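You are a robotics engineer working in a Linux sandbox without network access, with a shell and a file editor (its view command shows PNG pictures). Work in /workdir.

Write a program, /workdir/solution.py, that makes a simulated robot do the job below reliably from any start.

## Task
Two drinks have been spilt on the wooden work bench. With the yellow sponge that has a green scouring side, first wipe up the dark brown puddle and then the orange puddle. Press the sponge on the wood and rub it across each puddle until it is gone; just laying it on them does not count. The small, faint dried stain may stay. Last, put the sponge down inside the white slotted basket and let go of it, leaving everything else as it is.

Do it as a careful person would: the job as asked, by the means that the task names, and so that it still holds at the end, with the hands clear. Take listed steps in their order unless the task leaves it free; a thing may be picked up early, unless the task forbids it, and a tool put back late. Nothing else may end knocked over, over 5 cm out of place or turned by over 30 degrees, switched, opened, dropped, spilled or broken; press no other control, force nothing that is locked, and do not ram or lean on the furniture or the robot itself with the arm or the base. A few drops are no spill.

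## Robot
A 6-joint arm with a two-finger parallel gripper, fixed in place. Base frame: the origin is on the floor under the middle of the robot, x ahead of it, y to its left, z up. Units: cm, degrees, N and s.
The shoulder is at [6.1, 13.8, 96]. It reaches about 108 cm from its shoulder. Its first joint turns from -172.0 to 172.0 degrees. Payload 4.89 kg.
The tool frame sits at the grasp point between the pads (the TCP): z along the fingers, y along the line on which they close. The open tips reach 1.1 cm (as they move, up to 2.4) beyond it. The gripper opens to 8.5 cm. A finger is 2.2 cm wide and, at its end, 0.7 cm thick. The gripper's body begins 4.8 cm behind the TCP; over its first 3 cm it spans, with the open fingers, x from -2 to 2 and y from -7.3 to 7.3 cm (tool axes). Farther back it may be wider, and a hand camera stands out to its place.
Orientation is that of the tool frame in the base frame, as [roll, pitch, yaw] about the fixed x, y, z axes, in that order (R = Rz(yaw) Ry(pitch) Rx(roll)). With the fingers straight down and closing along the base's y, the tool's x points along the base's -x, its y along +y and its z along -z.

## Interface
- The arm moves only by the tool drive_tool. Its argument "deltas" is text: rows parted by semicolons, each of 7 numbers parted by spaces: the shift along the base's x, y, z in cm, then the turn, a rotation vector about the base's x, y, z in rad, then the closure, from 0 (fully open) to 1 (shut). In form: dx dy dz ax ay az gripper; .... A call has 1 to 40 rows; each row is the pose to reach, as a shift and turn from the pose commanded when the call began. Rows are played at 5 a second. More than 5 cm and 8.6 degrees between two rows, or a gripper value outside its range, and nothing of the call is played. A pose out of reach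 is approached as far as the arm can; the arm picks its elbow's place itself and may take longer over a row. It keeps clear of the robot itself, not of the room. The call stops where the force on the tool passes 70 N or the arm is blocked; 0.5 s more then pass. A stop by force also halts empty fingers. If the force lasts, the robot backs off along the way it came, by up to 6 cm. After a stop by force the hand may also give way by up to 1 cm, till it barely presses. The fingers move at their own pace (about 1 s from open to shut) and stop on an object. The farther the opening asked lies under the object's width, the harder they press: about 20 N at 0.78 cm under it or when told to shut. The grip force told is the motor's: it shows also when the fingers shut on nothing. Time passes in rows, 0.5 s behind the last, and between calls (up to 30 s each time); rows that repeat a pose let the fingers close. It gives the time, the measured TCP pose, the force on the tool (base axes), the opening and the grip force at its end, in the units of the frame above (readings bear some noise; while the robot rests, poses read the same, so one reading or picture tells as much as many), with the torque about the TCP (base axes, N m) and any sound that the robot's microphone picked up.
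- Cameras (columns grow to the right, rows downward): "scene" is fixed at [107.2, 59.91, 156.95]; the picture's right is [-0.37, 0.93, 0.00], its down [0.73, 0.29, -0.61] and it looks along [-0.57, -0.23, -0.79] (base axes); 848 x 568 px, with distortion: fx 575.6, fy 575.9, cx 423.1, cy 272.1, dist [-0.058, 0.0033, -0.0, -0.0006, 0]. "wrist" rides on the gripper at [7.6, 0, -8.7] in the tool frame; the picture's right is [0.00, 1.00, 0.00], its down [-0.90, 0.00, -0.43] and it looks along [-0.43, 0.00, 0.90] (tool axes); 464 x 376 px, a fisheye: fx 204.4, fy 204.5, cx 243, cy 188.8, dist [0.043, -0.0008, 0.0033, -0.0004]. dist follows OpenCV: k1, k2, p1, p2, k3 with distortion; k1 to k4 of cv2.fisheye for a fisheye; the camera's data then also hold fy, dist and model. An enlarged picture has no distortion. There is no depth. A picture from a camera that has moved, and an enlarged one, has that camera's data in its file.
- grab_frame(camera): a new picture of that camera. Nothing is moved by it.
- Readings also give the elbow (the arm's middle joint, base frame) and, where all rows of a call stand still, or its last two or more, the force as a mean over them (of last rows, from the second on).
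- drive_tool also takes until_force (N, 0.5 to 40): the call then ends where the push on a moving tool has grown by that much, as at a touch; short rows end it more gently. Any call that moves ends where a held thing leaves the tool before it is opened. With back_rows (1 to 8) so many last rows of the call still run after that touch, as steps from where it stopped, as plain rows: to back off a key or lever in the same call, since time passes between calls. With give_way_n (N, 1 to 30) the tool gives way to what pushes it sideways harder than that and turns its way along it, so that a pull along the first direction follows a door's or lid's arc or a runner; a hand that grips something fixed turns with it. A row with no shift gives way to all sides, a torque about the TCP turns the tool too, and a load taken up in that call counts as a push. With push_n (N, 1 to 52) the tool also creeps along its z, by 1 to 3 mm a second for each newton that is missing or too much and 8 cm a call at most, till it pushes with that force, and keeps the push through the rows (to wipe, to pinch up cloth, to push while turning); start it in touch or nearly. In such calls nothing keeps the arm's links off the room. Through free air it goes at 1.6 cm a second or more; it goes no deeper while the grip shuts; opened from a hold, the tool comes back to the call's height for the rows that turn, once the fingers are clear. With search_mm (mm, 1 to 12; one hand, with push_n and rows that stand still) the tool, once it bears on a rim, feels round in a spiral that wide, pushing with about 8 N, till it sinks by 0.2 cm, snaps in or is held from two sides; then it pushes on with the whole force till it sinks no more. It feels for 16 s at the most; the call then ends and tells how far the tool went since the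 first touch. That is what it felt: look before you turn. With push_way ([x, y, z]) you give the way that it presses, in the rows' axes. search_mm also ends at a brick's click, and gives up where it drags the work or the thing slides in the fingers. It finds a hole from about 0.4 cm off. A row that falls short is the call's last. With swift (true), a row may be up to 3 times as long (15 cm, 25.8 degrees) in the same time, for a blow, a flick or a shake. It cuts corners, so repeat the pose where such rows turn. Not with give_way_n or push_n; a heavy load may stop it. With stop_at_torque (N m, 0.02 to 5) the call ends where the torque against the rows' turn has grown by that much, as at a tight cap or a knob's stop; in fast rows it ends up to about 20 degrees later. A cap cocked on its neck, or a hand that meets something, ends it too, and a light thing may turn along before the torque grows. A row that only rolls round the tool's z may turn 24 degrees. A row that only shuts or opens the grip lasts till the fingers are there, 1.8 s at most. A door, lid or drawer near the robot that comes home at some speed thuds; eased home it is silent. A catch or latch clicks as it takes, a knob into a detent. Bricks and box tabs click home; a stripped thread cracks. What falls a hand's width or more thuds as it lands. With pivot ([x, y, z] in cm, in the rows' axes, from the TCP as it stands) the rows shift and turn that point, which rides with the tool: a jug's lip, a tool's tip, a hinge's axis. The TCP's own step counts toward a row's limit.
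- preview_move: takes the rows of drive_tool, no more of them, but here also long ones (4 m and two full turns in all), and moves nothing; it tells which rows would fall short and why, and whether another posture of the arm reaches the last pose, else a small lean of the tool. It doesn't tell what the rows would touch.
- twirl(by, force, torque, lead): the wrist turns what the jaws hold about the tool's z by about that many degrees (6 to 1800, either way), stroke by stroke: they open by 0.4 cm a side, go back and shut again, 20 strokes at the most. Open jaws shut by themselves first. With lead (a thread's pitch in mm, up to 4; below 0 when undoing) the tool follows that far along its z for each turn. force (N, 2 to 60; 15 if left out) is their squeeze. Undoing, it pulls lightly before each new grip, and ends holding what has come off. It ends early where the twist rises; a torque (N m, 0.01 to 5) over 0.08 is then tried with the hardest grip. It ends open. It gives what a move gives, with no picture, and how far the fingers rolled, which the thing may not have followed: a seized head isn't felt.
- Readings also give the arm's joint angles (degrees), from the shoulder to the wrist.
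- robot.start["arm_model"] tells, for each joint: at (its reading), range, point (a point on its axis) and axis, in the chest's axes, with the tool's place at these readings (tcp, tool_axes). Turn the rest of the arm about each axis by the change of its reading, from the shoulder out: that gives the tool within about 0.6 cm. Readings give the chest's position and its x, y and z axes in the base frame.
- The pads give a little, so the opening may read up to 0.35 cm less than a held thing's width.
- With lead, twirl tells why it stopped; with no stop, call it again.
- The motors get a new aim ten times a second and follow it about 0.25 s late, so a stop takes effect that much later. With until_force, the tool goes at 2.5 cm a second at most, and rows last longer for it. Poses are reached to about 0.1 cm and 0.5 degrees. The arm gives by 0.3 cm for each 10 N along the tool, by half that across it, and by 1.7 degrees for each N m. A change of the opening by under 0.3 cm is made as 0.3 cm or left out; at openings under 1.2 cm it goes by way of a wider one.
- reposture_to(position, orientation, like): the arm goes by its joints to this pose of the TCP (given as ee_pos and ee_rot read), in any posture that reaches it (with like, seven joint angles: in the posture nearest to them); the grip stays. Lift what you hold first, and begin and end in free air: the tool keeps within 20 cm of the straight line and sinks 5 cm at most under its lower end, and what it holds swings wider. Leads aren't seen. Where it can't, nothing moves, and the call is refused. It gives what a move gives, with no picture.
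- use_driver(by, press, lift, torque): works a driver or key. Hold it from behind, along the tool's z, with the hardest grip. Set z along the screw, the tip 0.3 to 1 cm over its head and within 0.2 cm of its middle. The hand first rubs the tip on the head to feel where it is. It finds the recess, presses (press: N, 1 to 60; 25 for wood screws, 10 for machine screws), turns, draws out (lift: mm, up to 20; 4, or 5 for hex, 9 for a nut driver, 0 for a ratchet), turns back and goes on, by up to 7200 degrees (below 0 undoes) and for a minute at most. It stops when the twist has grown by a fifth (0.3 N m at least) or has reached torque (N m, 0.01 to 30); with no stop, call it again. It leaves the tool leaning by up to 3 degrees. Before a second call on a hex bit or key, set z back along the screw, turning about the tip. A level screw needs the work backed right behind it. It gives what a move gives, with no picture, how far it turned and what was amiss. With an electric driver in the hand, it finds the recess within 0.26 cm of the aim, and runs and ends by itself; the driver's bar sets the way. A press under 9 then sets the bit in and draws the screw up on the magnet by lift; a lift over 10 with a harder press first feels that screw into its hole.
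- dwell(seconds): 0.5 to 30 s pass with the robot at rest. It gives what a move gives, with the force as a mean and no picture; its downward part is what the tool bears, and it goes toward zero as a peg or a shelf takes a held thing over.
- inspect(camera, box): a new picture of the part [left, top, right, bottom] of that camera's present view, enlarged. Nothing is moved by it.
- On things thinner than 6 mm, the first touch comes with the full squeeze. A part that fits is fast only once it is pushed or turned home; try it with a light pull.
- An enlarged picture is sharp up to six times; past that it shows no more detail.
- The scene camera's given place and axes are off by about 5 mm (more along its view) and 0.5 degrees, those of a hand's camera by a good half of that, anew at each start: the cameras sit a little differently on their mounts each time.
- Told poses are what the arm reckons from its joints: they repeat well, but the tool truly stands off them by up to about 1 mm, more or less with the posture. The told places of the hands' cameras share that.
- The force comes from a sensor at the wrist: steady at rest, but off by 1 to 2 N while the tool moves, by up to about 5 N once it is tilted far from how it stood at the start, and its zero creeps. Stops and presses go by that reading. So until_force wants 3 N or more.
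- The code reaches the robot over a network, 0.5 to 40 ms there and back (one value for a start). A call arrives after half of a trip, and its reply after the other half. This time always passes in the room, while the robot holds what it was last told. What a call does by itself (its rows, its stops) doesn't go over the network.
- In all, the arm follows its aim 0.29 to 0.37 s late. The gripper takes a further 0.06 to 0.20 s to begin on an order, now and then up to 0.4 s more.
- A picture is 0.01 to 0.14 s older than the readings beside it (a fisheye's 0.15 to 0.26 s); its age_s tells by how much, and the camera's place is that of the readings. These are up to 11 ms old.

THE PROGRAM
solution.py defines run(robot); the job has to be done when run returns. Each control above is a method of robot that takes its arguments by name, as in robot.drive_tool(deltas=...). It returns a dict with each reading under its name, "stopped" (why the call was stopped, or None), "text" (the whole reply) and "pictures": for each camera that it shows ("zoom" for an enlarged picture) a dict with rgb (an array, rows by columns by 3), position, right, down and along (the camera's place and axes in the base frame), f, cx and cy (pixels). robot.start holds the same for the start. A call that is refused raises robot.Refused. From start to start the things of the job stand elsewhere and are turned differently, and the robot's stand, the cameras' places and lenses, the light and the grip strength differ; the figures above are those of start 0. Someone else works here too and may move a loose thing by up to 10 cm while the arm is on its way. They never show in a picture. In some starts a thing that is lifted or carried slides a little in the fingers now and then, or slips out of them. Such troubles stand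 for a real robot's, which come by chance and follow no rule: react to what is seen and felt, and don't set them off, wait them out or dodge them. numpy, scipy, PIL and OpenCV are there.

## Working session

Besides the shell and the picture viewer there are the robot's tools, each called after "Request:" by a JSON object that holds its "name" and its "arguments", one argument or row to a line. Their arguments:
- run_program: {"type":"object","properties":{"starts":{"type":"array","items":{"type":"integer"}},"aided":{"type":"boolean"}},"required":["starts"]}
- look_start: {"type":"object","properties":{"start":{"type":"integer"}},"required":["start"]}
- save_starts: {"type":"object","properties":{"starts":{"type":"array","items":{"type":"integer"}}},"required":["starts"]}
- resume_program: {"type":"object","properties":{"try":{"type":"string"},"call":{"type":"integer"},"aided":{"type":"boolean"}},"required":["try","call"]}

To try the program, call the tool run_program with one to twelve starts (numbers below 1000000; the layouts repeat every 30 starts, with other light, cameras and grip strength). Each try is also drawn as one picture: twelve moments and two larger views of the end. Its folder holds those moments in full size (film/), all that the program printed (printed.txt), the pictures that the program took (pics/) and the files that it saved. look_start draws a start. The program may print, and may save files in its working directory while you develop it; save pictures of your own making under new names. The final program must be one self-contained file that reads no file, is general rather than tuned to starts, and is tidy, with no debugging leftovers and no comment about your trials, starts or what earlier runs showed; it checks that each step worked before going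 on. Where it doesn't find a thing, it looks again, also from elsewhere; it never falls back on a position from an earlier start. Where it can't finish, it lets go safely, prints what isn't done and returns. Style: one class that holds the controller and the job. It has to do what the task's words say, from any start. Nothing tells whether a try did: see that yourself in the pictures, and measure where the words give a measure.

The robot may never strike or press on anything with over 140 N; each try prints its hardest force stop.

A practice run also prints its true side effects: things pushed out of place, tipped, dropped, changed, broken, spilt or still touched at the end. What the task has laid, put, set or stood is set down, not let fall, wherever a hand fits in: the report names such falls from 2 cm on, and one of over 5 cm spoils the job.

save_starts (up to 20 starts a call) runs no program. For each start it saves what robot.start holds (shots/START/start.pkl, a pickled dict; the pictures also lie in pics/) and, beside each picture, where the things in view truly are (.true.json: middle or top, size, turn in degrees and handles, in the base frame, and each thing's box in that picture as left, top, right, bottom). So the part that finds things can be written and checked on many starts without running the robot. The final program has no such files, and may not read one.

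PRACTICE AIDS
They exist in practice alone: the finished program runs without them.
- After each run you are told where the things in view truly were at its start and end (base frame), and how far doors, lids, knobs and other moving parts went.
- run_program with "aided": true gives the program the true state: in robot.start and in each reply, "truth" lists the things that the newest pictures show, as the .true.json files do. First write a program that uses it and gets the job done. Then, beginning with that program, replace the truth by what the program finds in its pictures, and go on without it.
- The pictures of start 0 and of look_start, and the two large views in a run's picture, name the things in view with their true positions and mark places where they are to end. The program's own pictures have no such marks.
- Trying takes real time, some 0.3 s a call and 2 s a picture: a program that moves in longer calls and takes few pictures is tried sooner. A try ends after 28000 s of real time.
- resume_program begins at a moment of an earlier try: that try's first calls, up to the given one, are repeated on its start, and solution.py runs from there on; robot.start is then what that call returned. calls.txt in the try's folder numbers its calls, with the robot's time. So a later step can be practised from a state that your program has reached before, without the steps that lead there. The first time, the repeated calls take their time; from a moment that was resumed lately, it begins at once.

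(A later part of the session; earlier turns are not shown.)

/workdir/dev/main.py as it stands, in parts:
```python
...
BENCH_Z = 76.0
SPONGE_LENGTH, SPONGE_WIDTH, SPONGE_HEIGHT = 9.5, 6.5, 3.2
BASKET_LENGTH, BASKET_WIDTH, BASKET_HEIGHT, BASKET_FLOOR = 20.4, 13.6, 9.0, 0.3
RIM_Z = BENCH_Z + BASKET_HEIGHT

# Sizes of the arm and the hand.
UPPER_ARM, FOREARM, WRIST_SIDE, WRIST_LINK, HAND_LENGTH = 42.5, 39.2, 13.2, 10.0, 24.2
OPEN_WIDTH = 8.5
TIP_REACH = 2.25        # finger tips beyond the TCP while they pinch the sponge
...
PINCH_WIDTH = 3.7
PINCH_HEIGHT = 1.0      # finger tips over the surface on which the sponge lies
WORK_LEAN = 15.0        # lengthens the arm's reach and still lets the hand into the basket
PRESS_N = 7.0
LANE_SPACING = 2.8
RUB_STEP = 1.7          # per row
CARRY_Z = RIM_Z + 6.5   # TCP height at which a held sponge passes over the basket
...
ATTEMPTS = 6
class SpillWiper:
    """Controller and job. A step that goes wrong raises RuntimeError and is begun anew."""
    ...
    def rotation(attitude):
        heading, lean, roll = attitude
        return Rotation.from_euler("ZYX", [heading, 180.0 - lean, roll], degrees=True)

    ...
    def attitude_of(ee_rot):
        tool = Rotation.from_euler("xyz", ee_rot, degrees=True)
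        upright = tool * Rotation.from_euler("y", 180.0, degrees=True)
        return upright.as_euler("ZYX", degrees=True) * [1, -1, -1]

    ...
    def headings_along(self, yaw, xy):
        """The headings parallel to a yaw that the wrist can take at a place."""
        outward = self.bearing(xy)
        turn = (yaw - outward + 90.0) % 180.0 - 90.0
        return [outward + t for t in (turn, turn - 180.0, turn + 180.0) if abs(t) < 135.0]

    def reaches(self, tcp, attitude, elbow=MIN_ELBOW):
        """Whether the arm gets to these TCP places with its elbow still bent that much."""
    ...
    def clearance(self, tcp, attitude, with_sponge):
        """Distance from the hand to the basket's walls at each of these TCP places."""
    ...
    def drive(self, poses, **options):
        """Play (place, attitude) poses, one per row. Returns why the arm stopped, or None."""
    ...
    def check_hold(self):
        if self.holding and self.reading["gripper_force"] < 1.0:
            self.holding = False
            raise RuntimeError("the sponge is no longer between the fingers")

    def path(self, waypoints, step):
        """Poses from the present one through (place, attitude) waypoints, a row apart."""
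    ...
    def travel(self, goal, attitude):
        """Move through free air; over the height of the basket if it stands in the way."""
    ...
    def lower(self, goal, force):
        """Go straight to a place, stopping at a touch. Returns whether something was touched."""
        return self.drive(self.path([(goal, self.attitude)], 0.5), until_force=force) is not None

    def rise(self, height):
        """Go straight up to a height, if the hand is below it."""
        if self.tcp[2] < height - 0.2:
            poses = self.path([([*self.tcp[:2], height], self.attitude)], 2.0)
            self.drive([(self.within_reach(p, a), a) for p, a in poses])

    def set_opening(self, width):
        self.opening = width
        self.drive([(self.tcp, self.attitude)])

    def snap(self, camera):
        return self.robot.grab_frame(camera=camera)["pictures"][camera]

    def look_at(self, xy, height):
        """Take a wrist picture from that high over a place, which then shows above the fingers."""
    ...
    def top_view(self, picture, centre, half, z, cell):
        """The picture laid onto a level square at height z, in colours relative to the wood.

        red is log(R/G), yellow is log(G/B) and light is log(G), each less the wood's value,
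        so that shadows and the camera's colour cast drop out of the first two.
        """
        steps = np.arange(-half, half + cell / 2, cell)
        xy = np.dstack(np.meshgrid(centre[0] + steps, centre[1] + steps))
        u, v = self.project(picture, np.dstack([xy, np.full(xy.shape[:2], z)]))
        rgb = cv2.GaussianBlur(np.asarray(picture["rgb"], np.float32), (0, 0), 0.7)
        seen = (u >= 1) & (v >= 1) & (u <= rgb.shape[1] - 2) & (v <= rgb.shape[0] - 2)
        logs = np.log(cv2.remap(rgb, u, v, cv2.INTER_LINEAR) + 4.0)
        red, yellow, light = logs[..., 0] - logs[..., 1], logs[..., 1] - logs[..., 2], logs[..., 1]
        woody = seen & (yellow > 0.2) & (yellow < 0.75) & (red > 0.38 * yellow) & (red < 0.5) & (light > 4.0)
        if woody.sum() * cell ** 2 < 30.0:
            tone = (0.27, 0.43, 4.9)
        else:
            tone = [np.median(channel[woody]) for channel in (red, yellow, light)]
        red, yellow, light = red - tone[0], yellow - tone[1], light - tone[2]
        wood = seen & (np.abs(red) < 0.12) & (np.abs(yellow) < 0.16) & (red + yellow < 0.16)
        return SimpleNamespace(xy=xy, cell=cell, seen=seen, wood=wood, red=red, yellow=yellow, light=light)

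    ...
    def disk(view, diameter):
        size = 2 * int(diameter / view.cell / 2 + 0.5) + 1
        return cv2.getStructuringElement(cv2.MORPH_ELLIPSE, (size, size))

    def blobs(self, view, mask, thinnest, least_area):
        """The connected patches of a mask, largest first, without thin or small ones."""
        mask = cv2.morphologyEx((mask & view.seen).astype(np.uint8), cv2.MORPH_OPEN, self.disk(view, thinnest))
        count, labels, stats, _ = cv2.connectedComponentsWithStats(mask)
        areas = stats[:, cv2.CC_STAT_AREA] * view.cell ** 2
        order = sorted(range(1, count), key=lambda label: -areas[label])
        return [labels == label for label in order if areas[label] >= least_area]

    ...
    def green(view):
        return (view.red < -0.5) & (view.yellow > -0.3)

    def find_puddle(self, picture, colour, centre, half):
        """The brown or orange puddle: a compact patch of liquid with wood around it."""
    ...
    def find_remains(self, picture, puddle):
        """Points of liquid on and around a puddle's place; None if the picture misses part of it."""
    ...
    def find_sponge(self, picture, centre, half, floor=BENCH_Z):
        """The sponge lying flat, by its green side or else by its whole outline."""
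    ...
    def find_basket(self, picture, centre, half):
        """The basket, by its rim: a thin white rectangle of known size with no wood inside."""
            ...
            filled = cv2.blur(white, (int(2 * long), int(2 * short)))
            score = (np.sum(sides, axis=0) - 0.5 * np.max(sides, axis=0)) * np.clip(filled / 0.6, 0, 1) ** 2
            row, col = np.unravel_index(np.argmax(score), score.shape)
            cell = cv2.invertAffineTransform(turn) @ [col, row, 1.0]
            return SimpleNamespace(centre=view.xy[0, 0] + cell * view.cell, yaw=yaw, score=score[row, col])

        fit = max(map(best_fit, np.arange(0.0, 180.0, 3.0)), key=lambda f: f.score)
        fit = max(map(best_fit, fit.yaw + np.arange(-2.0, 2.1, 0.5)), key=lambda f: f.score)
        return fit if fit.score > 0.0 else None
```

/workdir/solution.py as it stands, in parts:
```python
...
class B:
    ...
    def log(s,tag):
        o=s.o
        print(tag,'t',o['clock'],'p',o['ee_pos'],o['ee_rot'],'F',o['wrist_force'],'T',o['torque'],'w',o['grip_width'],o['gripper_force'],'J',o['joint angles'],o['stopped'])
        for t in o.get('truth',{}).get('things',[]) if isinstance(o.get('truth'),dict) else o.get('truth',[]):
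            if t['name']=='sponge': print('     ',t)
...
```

```bash
cd /workdir; python3 - <<'E'
s=open('dev/main.py').read()
old=s[s.index("        woody = seen & (yellow > 0.2)"):s.index("        red, yellow, light = red - tone[0]")]
new='''        hue = red - 0.5 * yellow
        woody = seen & (np.abs(hue - 0.07) < 0.13) & (np.abs(yellow - 0.47) < 0.27) & (light > 4.0)
        area = woody.sum() * cell ** 2
        if area < 30.0:
            tone = WOOD_TONE
        else:
            # Of the large surfaces of about this colour, the bench is the reddest.
            woody &= hue > np.quantile(hue[woody], max(0.5, 1.0 - 800.0 / area)) - 0.04
            tone = [np.median(channel[woody]) for channel in (red, yellow, light)]
'''
s=s.replace(old,new)
s=s.replace("9.5, 6.5, 3.2","9.2, 6.2, 3.2")
s=s.replace("RIM_Z = BENCH_Z + BASKET_HEIGHT\n","RIM_Z = BENCH_Z + BASKET_HEIGHT\nWOOD_TONE = (0.27, 0.43, 4.9)   # log(R/G), log(G/B), log(G), for views that show no wood\n")
s=s.replace("fit.score > 0.0 else","fit.score > 0.75 else")
s+='''
    def measure_hold(self):
        """Where the sponge sits in the fingers: its middle from the TCP, along and across."""
        picture = self.snap("wrist")
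        view = self.top_view(picture, self.tcp[:2], 12.0, self.tcp[2] - 0.5, 0.1)
        patches = self.blobs(view, self.green(view), 0.8, 15.0)
        if not patches:
            return None
        axes = self.axes(self.attitude[0])
        local = (view.xy[patches[0]] - self.tcp[:2]) @ axes.T
        low, high = local.min(axis=0), local.max(axis=0)
        camera = (picture["position"] - self.tcp)
        print("   hold", ((low + high) / 2).round(2), (high - low).round(2), "F", self.reading["gripper_force"], self.reading["grip_width"], "z", self.tcp[2])  # DEBUG
        return (low + high) / 2

    # ------------------------------------------------------------------ finding things

    def search(self, name, finder, near):
        """Find a thing by looking at its place, with the scene camera, and from further places."""
        def pictures():
            yield self.look_at(near, 34.0 if not self.holding else 28.0)
            yield self.snap("scene")
            for turn in (15.0, -15.0, 30.0, -30.0):
                radius = min(np.linalg.norm(near - self.column[:2]), 85.0)
                yield self.look_at(self.column[:2] + radius * self.axes(self.bearing(near) + turn)[0], 38.0)
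                yield self.snap("scene")

        for picture in pictures():
            found = finder(picture, near, 48.0)
            if found:
                return found
        raise RuntimeError(f"the {name} was not found")

    def puddle_finder(self, colour):
        return lambda picture, centre, half: self.find_puddle(picture, colour, centre, half)

    def first_sighting(self):
        """A place on the bench near the job, from the scene camera or a sweep of the hand."""
        def pictures():
            yield self.snap("scene")
            yield self.snap("wrist")
            for bearing in (40.0, 15.0, 65.0, -10.0, -35.0, -60.0):
                yield self.look_at(self.column[:2] + 70.0 * self.axes(bearing)[0], 42.0)
                yield self.snap("scene")

        for picture in pictures():
            for finder in (self.puddle_finder("brown"), self.find_sponge, self.puddle_finder("orange")):
                found = finder(picture, self.column[:2], 110.0)
                if found:
                    return found.centre
        raise RuntimeError("neither a puddle nor the sponge was found")

    def survey(self):
        """Find both puddles, the basket and the sponge before anything is touched."""
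        near = self.first_sighting()
        picture = self.look_at(near, 38.0)

        def find(name, finder):
            return finder(picture, near, 48.0) or self.search(name, finder, near)

        for colour in ("brown", "orange"):
            self.puddles[colour] = find(f"{colour} puddle", self.puddle_finder(colour))
        self.basket = find("basket", self.find_basket)
        self.sponge = find("sponge", self.find_sponge)

    def locate_basket(self):
        """Measure the basket anew, since it may have been moved."""
        near = self.basket.centre
        beside = self.tcp[:2] - near
        beside *= min(1.0, 12.0 / max(np.linalg.norm(beside), 1e-6))
        picture = self.look_at(near + beside, 31.0)
        self.basket = self.find_basket(picture, near, 26.0) or self.search("basket", self.find_basket, near)
        print("   basket", self.basket)  # DEBUG

    def in_basket(self, xy):
        local = np.abs(self.axes(self.basket.yaw) @ (xy - self.basket.centre))
        return bool(np.all(local < [BASKET_LENGTH / 2 - 2.0, BASKET_WIDTH / 2 - 2.0]))

    def dry_spot(self):
        """A place of bare wood near the brown puddle, in easy reach, to lay the sponge on."""
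        near = self.puddles["brown"].centre
        view = self.top_view(self.look_at(near, 31.0), near, 30.0, BENCH_Z, 0.25)
        wood = cv2.morphologyEx(view.wood.astype(np.uint8), cv2.MORPH_CLOSE, self.disk(view, 0.8))
        wood[[0, -1]] = wood[:, [0, -1]] = 0
        room = cv2.distanceTransform(wood, cv2.DIST_L2, 5) * view.cell
        radius = np.linalg.norm(view.xy - self.column[:2], axis=-1)
        from_basket = np.linalg.norm(view.xy - self.basket.centre, axis=-1)
        score = np.minimum(room, 7.5) - 0.05 * np.linalg.norm(view.xy - near, axis=-1)
        score[(radius > 89.0) | (from_basket < 24.0) | (room < 5.0)] = -np.inf
        if not np.isfinite(score.max()):
            raise RuntimeError("there is no bare wood to lay the sponge on")
        return view.xy[np.unravel_index(np.argmax(score), score.shape)]

    # ------------------------------------------------------------------ handling the sponge

    def pinch_place(self, xy, attitude, floor):
        """TCP place at which the closed fingers hold a sponge that lies at xy by its waist."""
        tool = self.rotation(attitude).as_matrix()
        lower_tip = PINCH_WIDTH / 2 * abs(tool[2, 1])
        height = floor + PINCH_HEIGHT + 0.5 * lower_tip - TIP_REACH * tool[2, 2]
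        return np.append(xy - 1.3 * tool[:2, 2], height)

    def plan_grasp(self, sponge):
        """The working grasp if the arm reaches it, or else the least different one that it does."""
        floor = BENCH_Z + BASKET_FLOOR * self.in_basket(sponge.centre)
        options = [(abs(lean - WORK_LEAN) + 4 * abs(roll) + 12 * abs(shift)
                    + 0.02 * abs(heading - self.bearing(sponge.centre))
                    + 0.01 * abs(heading - self.attitude[0]), heading, lean, roll, shift)
                   for heading in self.headings_along(sponge.yaw, sponge.centre)
                   for lean in (WORK_LEAN, 0.0, 22.0, 30.0, 38.0, -20.0)
                   for roll in (0.0, -4.0, 4.0, -8.0, 8.0, -12.0, 12.0)
                   for shift in (0.0, -1.5)]
        for _, heading, lean, roll, shift in sorted(options):
            attitude = np.array([heading, lean, roll])
            tcp = self.pinch_place(sponge.centre + shift * self.axes(heading)[0], attitude, floor)
            approach = tcp + np.arange(0.0, 9.0, 1.5)[:, None] * [0, 0, 1]
            if self.reaches(approach[:4], attitude).all() and self.clearance(approach, attitude, False).min() > 0.7:
                return SimpleNamespace(tcp=tcp, attitude=attitude, floor=floor,
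                                       working=(lean, roll, shift) == (WORK_LEAN, 0.0, 0.0))
        raise RuntimeError("the sponge lies where the fingers cannot get at it")

    def sponge_stayed(self, tolerance):
        """Look at the sponge again from where the hand is; whether it lies where it was seen."""
        before = self.sponge
        seen = self.find_sponge(self.snap("wrist"), before.centre, 20.0)
        if seen is None:
            self.rise(CARRY_Z)
            self.sponge = self.search("sponge", self.find_sponge, before.centre)
            return False
        self.sponge = seen
        turned = abs((seen.yaw - before.yaw + 90.0) % 180.0 - 90.0)
        print("   sponge", seen.centre.round(2), round(seen.yaw, 1), round(seen.length, 1), round(seen.width, 1), "z", self.tcp[2])  # DEBUG
        return np.linalg.norm(seen.centre - before.centre) < tolerance and turned < 7.0

    def pick_up(self):
        """Take the sponge by its waist, looking at it all the way down. Returns the grasp."""
        if self.opening < OPEN_WIDTH:
            self.set_opening(OPEN_WIDTH)
        for _ in range(ATTEMPTS):
            grasp = self.plan_grasp(self.sponge)
            self.travel(np.append(grasp.tcp[:2], CARRY_Z - 2.0), grasp.attitude)
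            if not self.sponge_stayed(2.0):
                continue
            grasp = self.plan_grasp(self.sponge)
            self.travel(grasp.tcp + [0, 0, 3.6], grasp.attitude)
            if not self.sponge_stayed(0.6):
                self.rise(CARRY_Z - 2.0)
                continue
            if not self.lower(grasp.tcp, 6.0) and self.sponge_stayed(0.9):
                break
            self.rise(CARRY_Z - 2.0)
        else:
            raise RuntimeError("the fingers could not be set around the sponge")
        print("   grasp", grasp)  # DEBUG
        self.set_opening(PINCH_WIDTH)
        self.holding = True
        self.sponge.in_hand = self.axes(grasp.attitude[0]) @ (self.sponge.centre - grasp.tcp[:2])
        self.check_hold()
        self.rise(grasp.tcp[2] + 3.0)
        self.measure_hold()  # DEBUG
        return grasp

    def over(self, xy, attitude, z):
        """TCP place at height z that brings the held sponge's middle over xy."""
        places = np.asarray(xy) - self.sponge.in_hand @ self.axes(attitude[0])
        return np.concatenate([places, np.full(places.shape[:-1] + (1,), z)], axis=-1)

    def touch_down(self, floor):
        """Lower the held sponge until it bears on something. Returns the height of the tips then."""
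        deepest = self.pinch_place(self.tcp[:2], self.attitude, floor)[2] - 0.6
        touched = self.lower([*self.tcp[:2], deepest], 3.5)
        tips = self.tcp[2] + TIP_REACH * self.rotation(self.attitude).as_matrix()[2, 2] - floor
        print("   touch", touched, round(tips, 2), self.reading["wrist_force"])  # DEBUG
        return tips

    def let_go(self):
        self.holding = False
        self.sponge.centre = self.tcp[:2] + self.sponge.in_hand @ self.axes(self.attitude[0])
        self.sponge.yaw = self.attitude[0]
        self.set_opening(OPEN_WIDTH)
        self.rise(CARRY_Z - 2.0)

    def lay_aside(self, spot):
        """Set the held sponge down on the bench, its length pointing away from the robot."""
        attitude = np.array([self.bearing(spot), *self.attitude[1:]])
        self.travel(self.over(spot, attitude, BENCH_Z + 7.0), attitude)
        self.touch_down(BENCH_Z)
        self.let_go()

    def take_sponge(self):
        """Get the sponge into the working grasp, bringing it nearer first if that is needed."""
        for _ in range(ATTEMPTS):
            if self.holding:
                return
            if not self.pick_up().working:
                self.lay_aside(self.dry_spot())
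        raise RuntimeError("the sponge could not be taken in the working grasp")

    # ------------------------------------------------------------------ wiping

    def plan_lanes(self, points, heading):
        """Overlapping strokes along a heading that carry the sponge past the edges of points."""
        attitude, axes = np.array([heading, WORK_LEAN, 0.0]), self.axes(heading)
        local = points @ axes.T
        low, high = local[:, 1].min(), local[:, 1].max()
        reach = max((high - low) / 2 - 1.2, 0.7)
        lanes, missed, room = [], np.ones(len(points), bool), 4.0
        for across in (low + high) / 2 + np.linspace(-reach, reach, int(np.ceil(2 * reach / LANE_SPACING)) + 1):
            beside = np.abs(local[:, 1] - across) < SPONGE_WIDTH / 2 - 0.8
            if not beside.any():
                continue
            first, last = local[beside, 0].min(), local[beside, 0].max()
            run = max((last - first) / 2 - 1.8, 2.5)
            along = (first + last) / 2 + np.linspace(-run, run, int(2 * run) + 2)
            along = np.concatenate([along[0] - [3, 2, 1], along, along[-1] + [1, 2, 3]])
            places = self.over(np.column_stack([along, np.full_like(along, across)]) @ axes, attitude, BENCH_Z + 3.3)
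            gaps = self.clearance(places, attitude, True)
            free = np.flatnonzero(self.reaches(places, attitude) & (gaps > 1.2))
            if len(free) < 4:
                continue
            start, end = np.clip([3, len(along) - 4], free[0], free[-1])
            start, end = max(min(start, end - 4), free[0]), min(max(end, start + 4), free[-1])
            if gaps[start:end + 1].min() <= 1.2:
                continue
            lanes.append((places[start], places[end]))
            room = min(room, gaps[start:end + 1].min())
            overhang = SPONGE_LENGTH / 2 - 1.2
            missed &= ~(beside & (local[:, 0] > along[start] - overhang) & (local[:, 0] < along[end] + overhang))
        length = sum(np.linalg.norm(end - start) + 2.0 for start, end in lanes)
        cost = 2000.0 * missed.mean() + length - 8.0 * room + 0.1 * abs(heading - self.attitude[0])
        return SimpleNamespace(attitude=attitude, lanes=lanes, cost=cost, missed=missed.mean(), room=room)

    def rub(self, points):
        """Press the sponge on the wood and rub it to and fro over these points."""
        outward = self.bearing(points.mean(axis=0))
        plans = [self.plan_lanes(points, outward + turn) for turn in np.arange(-120.0, 121.0, 10.0)]
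        plan = min(plans, key=lambda p: p.cost)
        if not plan.lanes:
            raise RuntimeError("the sponge cannot be brought to the puddle")
        print("   plan", plan.attitude.round(), len(plan.lanes), "missed %.3f room %.1f" % (plan.missed, plan.room))  # DEBUG
        self.travel(np.append(plan.lanes[0][0][:2], BENCH_Z + 7.0), plan.attitude)
        print("   air", self.reading["wrist_force"])  # DEBUG
        self.touch_down(BENCH_Z)
        self.measure_hold()  # DEBUG
        for start, end in plan.lanes:
            stops = [(np.append(place[:2], self.tcp[2]), plan.attitude) for place in (start, end, start)]
            stopped = self.drive(self.path(stops, RUB_STEP), push_n=PRESS_N, push_way=[0, 0, -1])
            print("   lane", self.tcp, self.reading["wrist_force"], stopped, self.reading["clock"])  # DEBUG
            if stopped:
                raise RuntimeError(f"the stroke was stopped ({stopped})")
        self.measure_hold()  # DEBUG
        self.rise(BENCH_Z + 7.0)

    def remains_of(self, puddle):
        """What is left of a puddle, as points; seen from higher up if the first look misses some."""
        for height in (24.0, 29.0, 34.0):
            remains = self.find_remains(self.look_at(puddle.centre, height), puddle)
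            print("   remains", height, None if remains is None else len(remains) / 64)  # DEBUG
            if remains is not None:
                return remains
        raise RuntimeError("the puddle's place could not be seen")

    def wipe(self, colour):
        """Rub a puddle away, and go over whatever a look afterwards still shows of it."""
        puddle = self.puddles[colour]
        self.take_sponge()
        if np.linalg.norm(puddle.centre - self.basket.centre) < 40.0:
            self.locate_basket()
        remains = self.remains_of(puddle)
        for _ in range(4):
            if not len(remains):
                return
            self.rub(remains[::4])
            remains = self.remains_of(puddle)
        if len(remains):
            raise RuntimeError(f"some of the {colour} puddle is still there")

    # ------------------------------------------------------------------ putting away

    def stow(self):
        """Set the sponge down in the middle of the basket, the fingers opening along its length."""
        self.take_sponge()
        self.locate_basket()
        for _ in range(3):
            aim = self.basket
            attitude = np.array([self.headings_along(aim.yaw + 90.0, aim.centre)[0], WORK_LEAN, 0.0])
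            self.travel(self.over(aim.centre, attitude, CARRY_Z), attitude)
            seen = self.find_basket(self.snap("wrist"), aim.centre, 26.0)
            print("   basket", seen)  # DEBUG
            if seen is None:
                self.locate_basket()
                continue
            self.basket = seen
            if np.linalg.norm(seen.centre - aim.centre) < 1.0:
                break
        self.measure_hold()  # DEBUG
        self.travel(self.over(self.basket.centre, attitude, CARRY_Z - 1.0), attitude)
        if self.touch_down(BENCH_Z + BASKET_FLOOR) > 3.0:
            raise RuntimeError("the sponge met something above the basket's floor")
        self.let_go()
        picture = self.look_at(self.basket.centre, 36.0)
        self.basket = self.find_basket(picture, self.basket.centre, 26.0) or self.basket
        self.sponge = (self.find_sponge(picture, self.basket.centre, 20.0)
                       or self.search("sponge", self.find_sponge, self.basket.centre))
        print("   end", self.sponge, self.basket)  # DEBUG
        if not self.in_basket(self.sponge.centre):
            raise RuntimeError("the sponge does not lie in the basket")

    # ------------------------------------------------------------------ the job

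    def persist(self, step):
        """Do a step; after a mishap, draw the hand back up and begin it anew."""
        for attempts_left in reversed(range(ATTEMPTS)):
            try:
                return step()
            except (RuntimeError, self.robot.Refused) as trouble:
                if not attempts_left:
                    raise
                print(f"Trying again: {trouble}.")
                try:
                    self.rise(CARRY_Z)
                except RuntimeError:
                    self.rise(CARRY_Z)

    def run(self):
        steps = [("find the things", self.survey),
                 ("wipe up the brown puddle", lambda: self.wipe("brown")),
                 ("wipe up the orange puddle", lambda: self.wipe("orange")),
                 ("put the sponge in the basket", self.stow)]
        for index, (_, step) in enumerate(steps):
            try:
                self.persist(step)
            except (RuntimeError, self.robot.Refused) as trouble:
                print(f"Giving up: {trouble}. Not done: {'; '.join(name for name, _ in steps[index:])}.")
                return
        print("Both puddles are wiped up and the sponge lies in the basket.")


def run(robot):
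    SpillWiper(robot).run()
'''
open('dev/main.py','w').write(s)
E
python3 dev/t6.py s | cut -c1-24 | tr '\n' ';'; echo; python3 dev/t6.py p | cut -c1-38 | tr '\n' ';'; cp dev/main.py solution.py; python3 -c "
import sys; sys.path.insert(0,'dev')
from main import *
a=np.array([40,15,5.]); print(SpillWiper.attitude_of(SpillWiper.rotation(a).as_euler('xyz',degrees=True)), SpillWiper.rotation(a).as_matrix().round(2))"
```

```text
0 0.85 +0 (9.1x6.1) | 0.;1 0.41 +0 (9.1x6.0) | 0.;2 0.70 -0 (9.1x6.0) | 0.;3 0.38 -1 (8.9x5.8) | 0.;4 1.08 +0 (8.8x6.0) 0.1s;5 1.75 -1 (8.8x6.0) | 0.;6 1.21 -1 (9.1x6.2) | 0.;7 0.67 -1 (9.1x6.3) | 0.;8 1.12 +0 (9.2x6.1) | 0.;9 0.79 +0 (9.3x6.2) | 0.;10 1.28 +0 (9.4x6.1) | 0;11 0.63 +1 (9.3x5.9) | 0;12 0.58 +1 (8.9x5.8) | 0;13 1.25 +0 (9.1x5.9) | 0;14 2.71 +1 (9.1x6.1) | 0;15 -- | 0.28 +1 (8.7x5.7;16 0.53 +1 (9.0x6.2) | 0;17 0.34 -1 (9.1x6.0) | 0;18 0.34 +1 (9.1x5.9) | 0;19 0.69 -0 (9.2x6.0) | 0;
0 0.2/96 | 0.2/90 | 0.5/93 | 0.8/89 | ;1 0.1/96 | 0.3/60 | 1.0/97 | 2.7/94 | ;2 0.2/111 | 0.3/81 | 0.3/112 | 0.7/92 ;3 0.1/116 | 0.3/99 | 0.4/110 | 0.4/97 ;4 0.1/95 | 0.2/82 0.1s;5 0.2/92 | 0.2/83 | 1.7/96 | 3.0/93 | ;6 0.1/95 | 0.2/99 | 1.5/93 | 1.2/99 | ;7 0.1/97 | 0.3/86 | 0.1/93 | 0.7/96 | ;8 0.2/102 | 0.2/100 | 1.0/97 | 1.3/100;9 0.1/100 | 0.3/88 | 1.5/94 | 0.9/90 |;10 0.1/100 | 0.2/93 | 1.8/94 | 1.4/100;11 0.1/98 | 0.3/89 | 1.0/94 | 1.0/89 |;12 0.1/113 | 0.2/88 | 0.3/108 | 0.3/90;13 0.2/94 | 0.3/86 | 1.0/94 | 1.1/91 |;14 0.2/110 | 0.3/91 | 2.2/108 | 1.7/98;15 0.3/84 | 0.3/92 | 3.3/103 | 3.0/98 ;16 0.1/97 | 0.2/82 | 0.8/93 | 1.4/91 |;17 0.1/112 | 0.1/88 | 0.3/113 | 0.5/91;18 0.0/100 | 0.2/91 | 0.5/93 | 0.5/89 ;19 0.2/97 | 0.3/82 | 0.2/96 | 1.0/93 |;[40. 15.  5.] [[-0.74 -0.62  0.25]
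 [-0.62  0.78  0.1 ]
 [-0.26 -0.08 -0.96]]
```

```bash
cd /workdir && wc -l dev/main.py && sed -n 1,420p dev/main.py
```

```text
714 dev/main.py
"""Wipe the brown and then the orange puddle off the bench and leave the sponge in the basket.

Lengths are in cm and angles in degrees, in the base frame. The hand's attitude is
(heading, lean, roll): the heading points from the wrist camera to the fingers, the lean tips
the fingers toward the heading, and the roll tips them along the line on which they close.
"""
from types import SimpleNamespace

import cv2
import numpy as np
from scipy.spatial.transform import Rotation

# Sizes of the furniture and the things.
BENCH_Z = 76.0
SPONGE_LENGTH, SPONGE_WIDTH, SPONGE_HEIGHT = 9.2, 6.2, 3.2
BASKET_LENGTH, BASKET_WIDTH, BASKET_HEIGHT, BASKET_FLOOR = 20.4, 13.6, 9.0, 0.3
RIM_Z = BENCH_Z + BASKET_HEIGHT
WOOD_TONE = (0.27, 0.43, 4.9)   # log(R/G), log(G/B), log(G), for views that show no wood

# Sizes of the arm and the hand.
UPPER_ARM, FOREARM, WRIST_SIDE, WRIST_LINK, HAND_LENGTH = 42.5, 39.2, 13.2, 10.0, 24.2
OPEN_WIDTH = 8.5
TIP_REACH = 2.25        # finger tips beyond the TCP while they pinch the sponge
CAMERA_IN_TOOL = np.array([7.6, 0.0, -8.7])

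# How the job is done.
PINCH_WIDTH = 3.7
PINCH_HEIGHT = 1.0      # finger tips over the surface on which the sponge lies
WORK_LEAN = 15.0        # lengthens the arm's reach and still lets the hand into the basket
PRESS_N = 7.0
LANE_SPACING = 2.8
RUB_STEP = 1.7          # per row
CARRY_Z = RIM_Z + 6.5   # TCP height at which a held sponge passes over the basket
MIN_ELBOW = 14.0
SPECK_AREA = 0.15       # cm^2 of liquid that a picture cannot tell from grain
ATTEMPTS = 6


class SpillWiper:
    """Controller and job. A step that goes wrong raises RuntimeError and is begun anew."""

    def __init__(self, robot):
        self.robot = robot
        self.reading = robot.start
        self.column = np.add(robot.start["chest position"], robot.start["arm_model"]["point"][0])
        self.attitude = self.attitude_of(robot.start["ee_rot"])
        self.opening = OPEN_WIDTH
        self.holding = False
        self.sponge = self.basket = None
        self.puddles = {}

    # ------------------------------------------------------------------ geometry

    @staticmethod
    def rotation(attitude):
        heading, lean, roll = attitude
        return Rotation.from_euler("ZYX", [heading, 180.0 - lean, roll], degrees=True)

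    @staticmethod
    def attitude_of(ee_rot):
        tool = Rotation.from_euler("xyz", ee_rot, degrees=True)
        upright = tool * Rotation.from_euler("y", 180.0, degrees=True)
        return upright.as_euler("ZYX", degrees=True) * [1, -1, -1]

    @staticmethod
    def axes(heading):
        """Level unit vectors along and across a heading, as the rows of a matrix."""
        c, s = np.cos(np.radians(heading)), np.sin(np.radians(heading))
        return np.array([[c, s], [-s, c]])

    def bearing(self, xy):
        """Heading from the arm's first joint to a place."""
        dx, dy = np.asarray(xy)[:2] - self.column[:2]
        return np.degrees(np.arctan2(dy, dx))

    def headings_along(self, yaw, xy):
        """The headings parallel to a yaw that the wrist can take at a place."""
        outward = self.bearing(xy)
        turn = (yaw - outward + 90.0) % 180.0 - 90.0
        return [outward + t for t in (turn, turn - 180.0, turn + 180.0) if abs(t) < 135.0]

    def reaches(self, tcp, attitude, elbow=MIN_ELBOW):
        """Whether the arm gets to these TCP places with its elbow still bent that much."""
        fingers = self.rotation(attitude).as_matrix()[:, 2]
        wrist = np.atleast_2d(tcp) - HAND_LENGTH * fingers - self.column
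        swing = np.arctan2(wrist[:, 1], wrist[:, 0])
        swing -= np.arcsin(WRIST_SIDE / np.maximum(np.hypot(wrist[:, 0], wrist[:, 1]), WRIST_SIDE))
        side = np.column_stack([-np.sin(swing), np.cos(swing), np.zeros_like(swing)])
        link = np.cross(fingers, side)
        link /= np.linalg.norm(link, axis=1, keepdims=True)
        span = np.linalg.norm(wrist - WRIST_LINK * link - WRIST_SIDE * side, axis=1)
        longest = UPPER_ARM ** 2 + FOREARM ** 2 + 2 * UPPER_ARM * FOREARM * np.cos(np.radians(elbow))
        return span ** 2 <= longest

    def within_reach(self, tcp, attitude):
        """The place itself, or the nearest one toward the robot that the arm gets to."""
        inward = np.append(-self.axes(self.bearing(tcp))[0], 0.0)
        places = tcp + np.arange(0.0, 60.0, 0.25)[:, None] * inward
        return places[np.argmax(self.reaches(places, attitude, elbow=MIN_ELBOW / 2))]

    def hand_points(self, attitude, with_sponge):
        """Points on the outside of the hand, and of a held sponge, as offsets from the TCP."""
        def box(xs, ys, zs):
            spans = [np.linspace(*ends, int(abs(ends[1] - ends[0]) / 1.2) + 2) for ends in (xs, ys, zs)]
            return np.stack(np.meshgrid(*spans), axis=-1).reshape(-1, 3)

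        parts = [box((-2, 2), (-7.3, 7.3), (-7.8, -4.8)),      # knuckles
                 box((-3.8, 3.8), (-3.8, 3.8), (-10, -7.8)),   # body
                 box((6.2, 10.2), (-1.6, 1.6), (-11, -8)),     # camera
                 box((-7.5, -4), (-2, 2), (-11, -8))]          # block opposite the camera
        for side in (-1, 1):
            parts.append(np.concatenate([
                np.linspace([x, side * 5.2, 1.5], [x, side * 7.3, -4.8], 7) for x in (-1.4, 0, 1.4)]))
        points = self.rotation(attitude).apply(np.concatenate(parts))
        if with_sponge:
            sponge = box((-SPONGE_LENGTH / 2, SPONGE_LENGTH / 2),
                         (-SPONGE_WIDTH / 2, SPONGE_WIDTH / 2), (-4.0, -0.8))
            sponge[:, :2] = (sponge[:, :2] + self.sponge.in_hand) @ self.axes(attitude[0])
            points = np.concatenate([points, sponge])
        return points

    def clearance(self, tcp, attitude, with_sponge):
        """Distance from the hand to the basket's walls at each of these TCP places."""
        tcp = np.atleast_2d(tcp)
        if self.basket is None:
            return np.full(len(tcp), np.inf)
        points = tcp[:, None] + self.hand_points(attitude, with_sponge)
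        local = np.abs((points[..., :2] - self.basket.centre) @ self.axes(self.basket.yaw).T)
        beyond = local - [BASKET_LENGTH / 2 - 0.4, BASKET_WIDTH / 2 - 0.4]
        level = np.linalg.norm(np.maximum(beyond, 0), axis=-1) - np.minimum(beyond.max(axis=-1), 0)
        above = np.maximum(points[..., 2] - RIM_Z, 0)
        return np.hypot(np.maximum(level - 0.4, 0), above).min(axis=1)

    # ------------------------------------------------------------------ motion

    @property
    def tcp(self):
        return np.array(self.reading["ee_pos"], float)

    def drive(self, poses, **options):
        """Play (place, attitude) poses, one per row. Returns why the arm stopped, or None."""
        closure = 1.0 - self.opening / OPEN_WIDTH
        for first in range(0, len(poses), 40):
            back = Rotation.from_euler("xyz", self.reading["ee_rot"], degrees=True).inv()
            rows = []
            for place, attitude in poses[first:first + 40]:
                shift = place - self.tcp
                if "push_n" in options:
                    shift[2] = 0.0
                row = [*shift, *(self.rotation(attitude) * back).as_rotvec(), closure]
                rows.append(" ".join(f"{number:.4f}" for number in row))
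            self.reading = self.robot.drive_tool(deltas="; ".join(rows), **options)
            stopped = self.reading["stopped"]
            self.attitude = self.attitude_of(self.reading["ee_rot"]) if stopped else np.array(attitude)
            self.check_hold()
            if stopped:
                return stopped
        return None

    def check_hold(self):
        if self.holding and self.reading["gripper_force"] < 1.0:
            self.holding = False
            raise RuntimeError("the sponge is no longer between the fingers")

    def path(self, waypoints, step):
        """Poses from the present one through (place, attitude) waypoints, a row apart."""
        poses, place, attitude = [], self.tcp, self.attitude
        for goal, goal_attitude in waypoints:
            shift, turn = np.subtract(goal, place), np.subtract(goal_attitude, attitude)
            count = int(max(np.linalg.norm(shift) / step, np.linalg.norm(turn) / 7.0)) + 1
            poses += [(place + shift * k / count, attitude + turn * k / count)
                      for k in range(1, count + 1)]
            place, attitude = poses[-1]
        return poses

    def travel(self, goal, attitude):
        """Move through free air; over the height of the basket if it stands in the way."""
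        here, goal = self.tcp, np.asarray(goal, float)
        clear_z = max(here[2], BENCH_Z + 8.0)
        over_z = max(here[2], goal[2], CARRY_Z)
        low = [([*here[:2], clear_z], self.attitude), (goal, attitude)]
        high = [([*here[:2], over_z], self.attitude), ([*goal[:2], over_z], attitude), (goal, attitude)]
        for route in (low, high):
            poses = [(self.within_reach(p, a), a) for p, a in self.path(route, 4.0)]
            if all(self.clearance(p, a, self.holding)[0] > 2.0 for p, a in poses):
                break
        stopped = self.drive(poses + poses[-1:])
        if stopped:
            raise RuntimeError(f"the arm was stopped on its way ({stopped})")

    def lower(self, goal, force):
        """Go straight to a place, stopping at a touch. Returns whether something was touched."""
        return self.drive(self.path([(goal, self.attitude)], 0.5), until_force=force) is not None

    def rise(self, height):
        """Go straight up to a height, if the hand is below it."""
        if self.tcp[2] < height - 0.2:
            poses = self.path([([*self.tcp[:2], height], self.attitude)], 2.0)
            self.drive([(self.within_reach(p, a), a) for p, a in poses])

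    def set_opening(self, width):
        self.opening = width
        self.drive([(self.tcp, self.attitude)])

    def snap(self, camera):
        return self.robot.grab_frame(camera=camera)["pictures"][camera]

    def look_at(self, xy, height):
        """Take a wrist picture from that high over a place, which then shows above the fingers."""
        outward = self.bearing(xy)
        if self.holding:
            ahead = 0.26 * height
            attitude = np.array([outward, *self.attitude[1:]])
        else:
            ahead = 0.15 * height
            attitude = np.array([outward, 10.0, 0.0])
        camera = np.append(xy - ahead * self.axes(outward)[0], BENCH_Z + height)
        self.travel(camera - self.rotation(attitude).apply(CAMERA_IN_TOOL), attitude)
        return self.snap("wrist")

    # ------------------------------------------------------------------ vision

    @staticmethod
    def project(picture, points):
        """Pixel columns and rows of points in a picture; far outside it where the lens ends."""
        rays = points - np.asarray(picture["position"])
        x, y, z = (rays @ np.asarray(picture[axis]) for axis in ("right", "down", "along"))
        k = np.append(picture.get("dist", []), np.zeros(5))
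        if picture.get("model") == "fisheye":
            radius = np.hypot(x, y) + 1e-9
            angle = np.arctan2(radius, z)
            scale = angle * np.polyval([k[3], k[2], k[1], k[0], 1.0], angle ** 2) / radius
            u, v, seen = x * scale, y * scale, angle < 1.08
        else:
            x, y = x / np.maximum(z, 1.0), y / np.maximum(z, 1.0)
            r2 = x * x + y * y
            scale = np.polyval([k[4], k[1], k[0], 1.0], r2)
            u = x * scale + 2 * k[2] * x * y + k[3] * (r2 + 2 * x * x)
            v = y * scale + 2 * k[3] * x * y + k[2] * (r2 + 2 * y * y)
            seen = (z > 1.0) & (r2 < 1.5)
        u = u * picture["f"] + picture["cx"]
        v = v * picture.get("fy", picture["f"]) + picture["cy"]
        return np.where(seen, u, -99.0).astype(np.float32), np.where(seen, v, -99.0).astype(np.float32)

    def top_view(self, picture, centre, half, z, cell):
        """The picture laid onto a level square at height z, in colours relative to the wood.

        red is log(R/G), yellow is log(G/B) and light is log(G), each less the wood's value,
        so that shadows and the camera's colour cast drop out of the first two.
        """
        steps = np.arange(-half, half + cell / 2, cell)
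        xy = np.dstack(np.meshgrid(centre[0] + steps, centre[1] + steps))
        u, v = self.project(picture, np.dstack([xy, np.full(xy.shape[:2], z)]))
        rgb = cv2.GaussianBlur(np.asarray(picture["rgb"], np.float32), (0, 0), 0.7)
        seen = (u >= 1) & (v >= 1) & (u <= rgb.shape[1] - 2) & (v <= rgb.shape[0] - 2)
        logs = np.log(cv2.remap(rgb, u, v, cv2.INTER_LINEAR) + 4.0)
        red, yellow, light = logs[..., 0] - logs[..., 1], logs[..., 1] - logs[..., 2], logs[..., 1]
        hue = red - 0.5 * yellow
        woody = seen & (np.abs(hue - 0.07) < 0.13) & (np.abs(yellow - 0.47) < 0.27) & (light > 4.0)
        area = woody.sum() * cell ** 2
        if area < 30.0:
            tone = WOOD_TONE
        else:
            # Of the large surfaces of about this colour, the bench is the reddest.
            woody &= hue > np.quantile(hue[woody], max(0.5, 1.0 - 800.0 / area)) - 0.04
            tone = [np.median(channel[woody]) for channel in (red, yellow, light)]
        red, yellow, light = red - tone[0], yellow - tone[1], light - tone[2]
        wood = seen & (np.abs(red) < 0.12) & (np.abs(yellow) < 0.16) & (red + yellow < 0.16)
        return SimpleNamespace(xy=xy, cell=cell, seen=seen, wood=wood, red=red, yellow=yellow, light=light)

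    @staticmethod
    def disk(view, diameter):
        size = 2 * int(diameter / view.cell / 2 + 0.5) + 1
        return cv2.getStructuringElement(cv2.MORPH_ELLIPSE, (size, size))

    def blobs(self, view, mask, thinnest, least_area):
        """The connected patches of a mask, largest first, without thin or small ones."""
        mask = cv2.morphologyEx((mask & view.seen).astype(np.uint8), cv2.MORPH_OPEN, self.disk(view, thinnest))
        count, labels, stats, _ = cv2.connectedComponentsWithStats(mask)
        areas = stats[:, cv2.CC_STAT_AREA] * view.cell ** 2
        order = sorted(range(1, count), key=lambda label: -areas[label])
        return [labels == label for label in order if areas[label] >= least_area]

    @staticmethod
    def rectangle(points):
        """Centre, length, width and yaw of the smallest rectangle around points."""
        centre, (length, width), yaw = cv2.minAreaRect(points.astype(np.float32))
        if width > length:
            length, width, yaw = width, length, yaw + 90.0
        return SimpleNamespace(centre=np.array(centre), length=length, width=width, yaw=yaw)

    @staticmethod
    def liquid(view):
        """Where the view is more deeply coloured than wood, as both drinks are."""
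        return (view.red + view.yellow > 0.17) & (view.red > 0.04) & (view.yellow > 0.05)

    @staticmethod
    def green(view):
        return (view.red < -0.5) & (view.yellow > -0.3)

    def find_puddle(self, picture, colour, centre, half):
        """The brown or orange puddle: a compact patch of liquid with wood around it."""
        view = self.top_view(picture, centre, half, BENCH_Z, 0.25)
        for patch in self.blobs(view, self.liquid(view), 1.0, 35.0):
            hull = np.zeros(patch.shape, np.uint8)
            cv2.fillConvexPoly(hull, cv2.convexHull(cv2.findNonZero(patch.astype(np.uint8))), 1)
            ring = (cv2.dilate(hull, self.disk(view, 5.0)) > cv2.dilate(hull, self.disk(view, 1.5)))
            box = self.rectangle(view.xy[patch])
            compact = patch.sum() > 0.7 * hull.sum() and 5.0 < box.width and box.length < 22.0
            dark = np.median(view.red[patch]) > 0.3 and np.median(view.light[patch]) < -0.5
            if compact and view.wood[ring].mean() > 0.5 and dark == (colour == "brown"):
                points = view.xy[hull > 0]
                return SimpleNamespace(centre=points.mean(axis=0), points=points)
        return None

    def find_remains(self, picture, puddle):
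        """Points of liquid on and around a puddle's place; None if the picture misses part of it."""
        view = self.top_view(picture, puddle.centre, 14.0, BENCH_Z, 0.125)
        cells = np.round((puddle.points - view.xy[0, 0]) / view.cell).astype(np.int32)
        place = np.zeros(view.seen.shape, np.uint8)
        cv2.fillConvexPoly(place, cv2.convexHull(cells), 1)
        shown = view.seen & (view.red > -0.25) & (view.light > -2.0)
        if shown[place > 0].mean() < 0.97:
            return None
        around = cv2.dilate(place, self.disk(view, 5.0)) > 0
        patches = self.blobs(view, self.liquid(view) & around, 0.25, SPECK_AREA)
        return np.concatenate([view.xy[patch] for patch in patches] + [np.empty((0, 2))])

    def find_sponge(self, picture, centre, half, floor=BENCH_Z):
        """The sponge lying flat, by its green side or else by its whole outline."""
        cell = 0.125 if half < 25 else 0.25
        top = self.top_view(picture, centre, half, floor + SPONGE_HEIGHT, cell)
        foot = self.top_view(picture, centre, half, floor, cell)
        outlines = [cv2.morphologyEx(((v.yellow - v.red > 0.52) & (v.red < 0) & (v.yellow > -0.3)).astype(np.uint8),
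                                     cv2.MORPH_CLOSE, self.disk(v, 0.6)) > 0 for v in (top, foot)]
        for mask in (self.green(top), outlines[0] & outlines[1]):
            for patch in self.blobs(top, mask, 1.0, 35.0):
                box = self.rectangle(top.xy[patch])
                filled = patch.sum() * cell ** 2 / (box.length * box.width)
                if abs(box.length - SPONGE_LENGTH) < 1.5 and abs(box.width - SPONGE_WIDTH) < 1.3 and filled > 0.8:
                    return box
        return None

    def find_basket(self, picture, centre, half):
        """The basket, by its rim: a thin white rectangle of known size with no wood inside."""
        view = self.top_view(picture, centre, half, RIM_Z, 0.2 if half < 35 else 0.3)
        blue = view.light - view.yellow
        pale = (view.seen & (view.yellow < -0.15) & (blue > -0.3)).astype(np.float32)
        size, middle = blue.shape[0], (blue.shape[0] - 1) / 2
        long, short = (np.array([BASKET_LENGTH, BASKET_WIDTH]) - 0.6) / 2 / view.cell
        gap = int(round(0.8 / view.cell))

        def shifted(image, dx, dy):
            return cv2.warpAffine(image, np.float32([[1, 0, -dx], [0, 1, -dy]]), (size, size))

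        def best_fit(yaw):
            turn = cv2.getRotationMatrix2D((middle, middle), yaw, 1.0)
            level, white = (cv2.warpAffine(image, turn, (size, size)) for image in (blue, pale))
            sides = []
            for dx, dy, run in ((1, 0, (1, int(1.6 * short))), (0, 1, (int(1.7 * long), 1))):
                drops = [np.clip(level - np.roll(level, (-s * gap * dy, -s * gap * dx), (0, 1)), -0.2, 0.3)
                         for s in (1, -1)]
                for sign, outer, inner in ((1, *drops), (-1, *drops[::-1])):
                    ridge = cv2.blur(white * (outer + np.minimum(inner, 0.15)), run)
                    sides.append(shifted(ridge, sign * dx * long, sign * dy * short))
            filled = cv2.blur(white, (int(2 * long), int(2 * short)))
            score = (np.sum(sides, axis=0) - 0.5 * np.max(sides, axis=0)) * np.clip(filled / 0.6, 0, 1) ** 2
            row, col = np.unravel_index(np.argmax(score), score.shape)
            cell = cv2.invertAffineTransform(turn) @ [col, row, 1.0]
            return SimpleNamespace(centre=view.xy[0, 0] + cell * view.cell, yaw=yaw, score=score[row, col])

        fit = max(map(best_fit, np.arange(0.0, 180.0, 3.0)), key=lambda f: f.score)
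        fit = max(map(best_fit, fit.yaw + np.arange(-2.0, 2.1, 0.5)), key=lambda f: f.score)
        return fit if fit.score > 0.75 else None

    def measure_hold(self):
        """Where the sponge sits in the fingers: its middle from the TCP, along and across."""
        picture = self.snap("wrist")
        view = self.top_view(picture, self.tcp[:2], 12.0, self.tcp[2] - 0.5, 0.1)
        patches = self.blobs(view, self.green(view), 0.8, 15.0)
        if not patches:
            return None
        axes = self.axes(self.attitude[0])
        local = (view.xy[patches[0]] - self.tcp[:2]) @ axes.T
        low, high = local.min(axis=0), local.max(axis=0)
        camera = (picture["position"] - self.tcp)
        print("   hold", ((low + high) / 2).round(2), (high - low).round(2), "F", self.reading["gripper_force"], self.reading["grip_width"], "z", self.tcp[2])  # DEBUG
        return (low + high) / 2

    # ------------------------------------------------------------------ finding things

    def search(self, name, finder, near):
        """Find a thing by looking at its place, with the scene camera, and from further places."""
        def pictures():
            yield self.look_at(near, 34.0 if not self.holding else 28.0)
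            yield self.snap("scene")
            for turn in (15.0, -15.0, 30.0, -30.0):
                radius = min(np.linalg.norm(near - self.column[:2]), 85.0)
                yield self.look_at(self.column[:2] + radius * self.axes(self.bearing(near) + turn)[0], 38.0)
                yield self.snap("scene")

        for picture in pictures():
            found = finder(picture, near, 48.0)
            if found:
                return found
        raise RuntimeError(f"the {name} was not found")

    def puddle_finder(self, colour):
        return lambda picture, centre, half: self.find_puddle(picture, colour, centre, half)

    def first_sighting(self):
        """A place on the bench near the job, from the scene camera or a sweep of the hand."""
        def pictures():
            yield self.snap("scene")
            yield self.snap("wrist")
            for bearing in (40.0, 15.0, 65.0, -10.0, -35.0, -60.0):
                yield self.look_at(self.column[:2] + 70.0 * self.axes(bearing)[0], 42.0)
                yield self.snap("scene")

        for picture in pictures():
```

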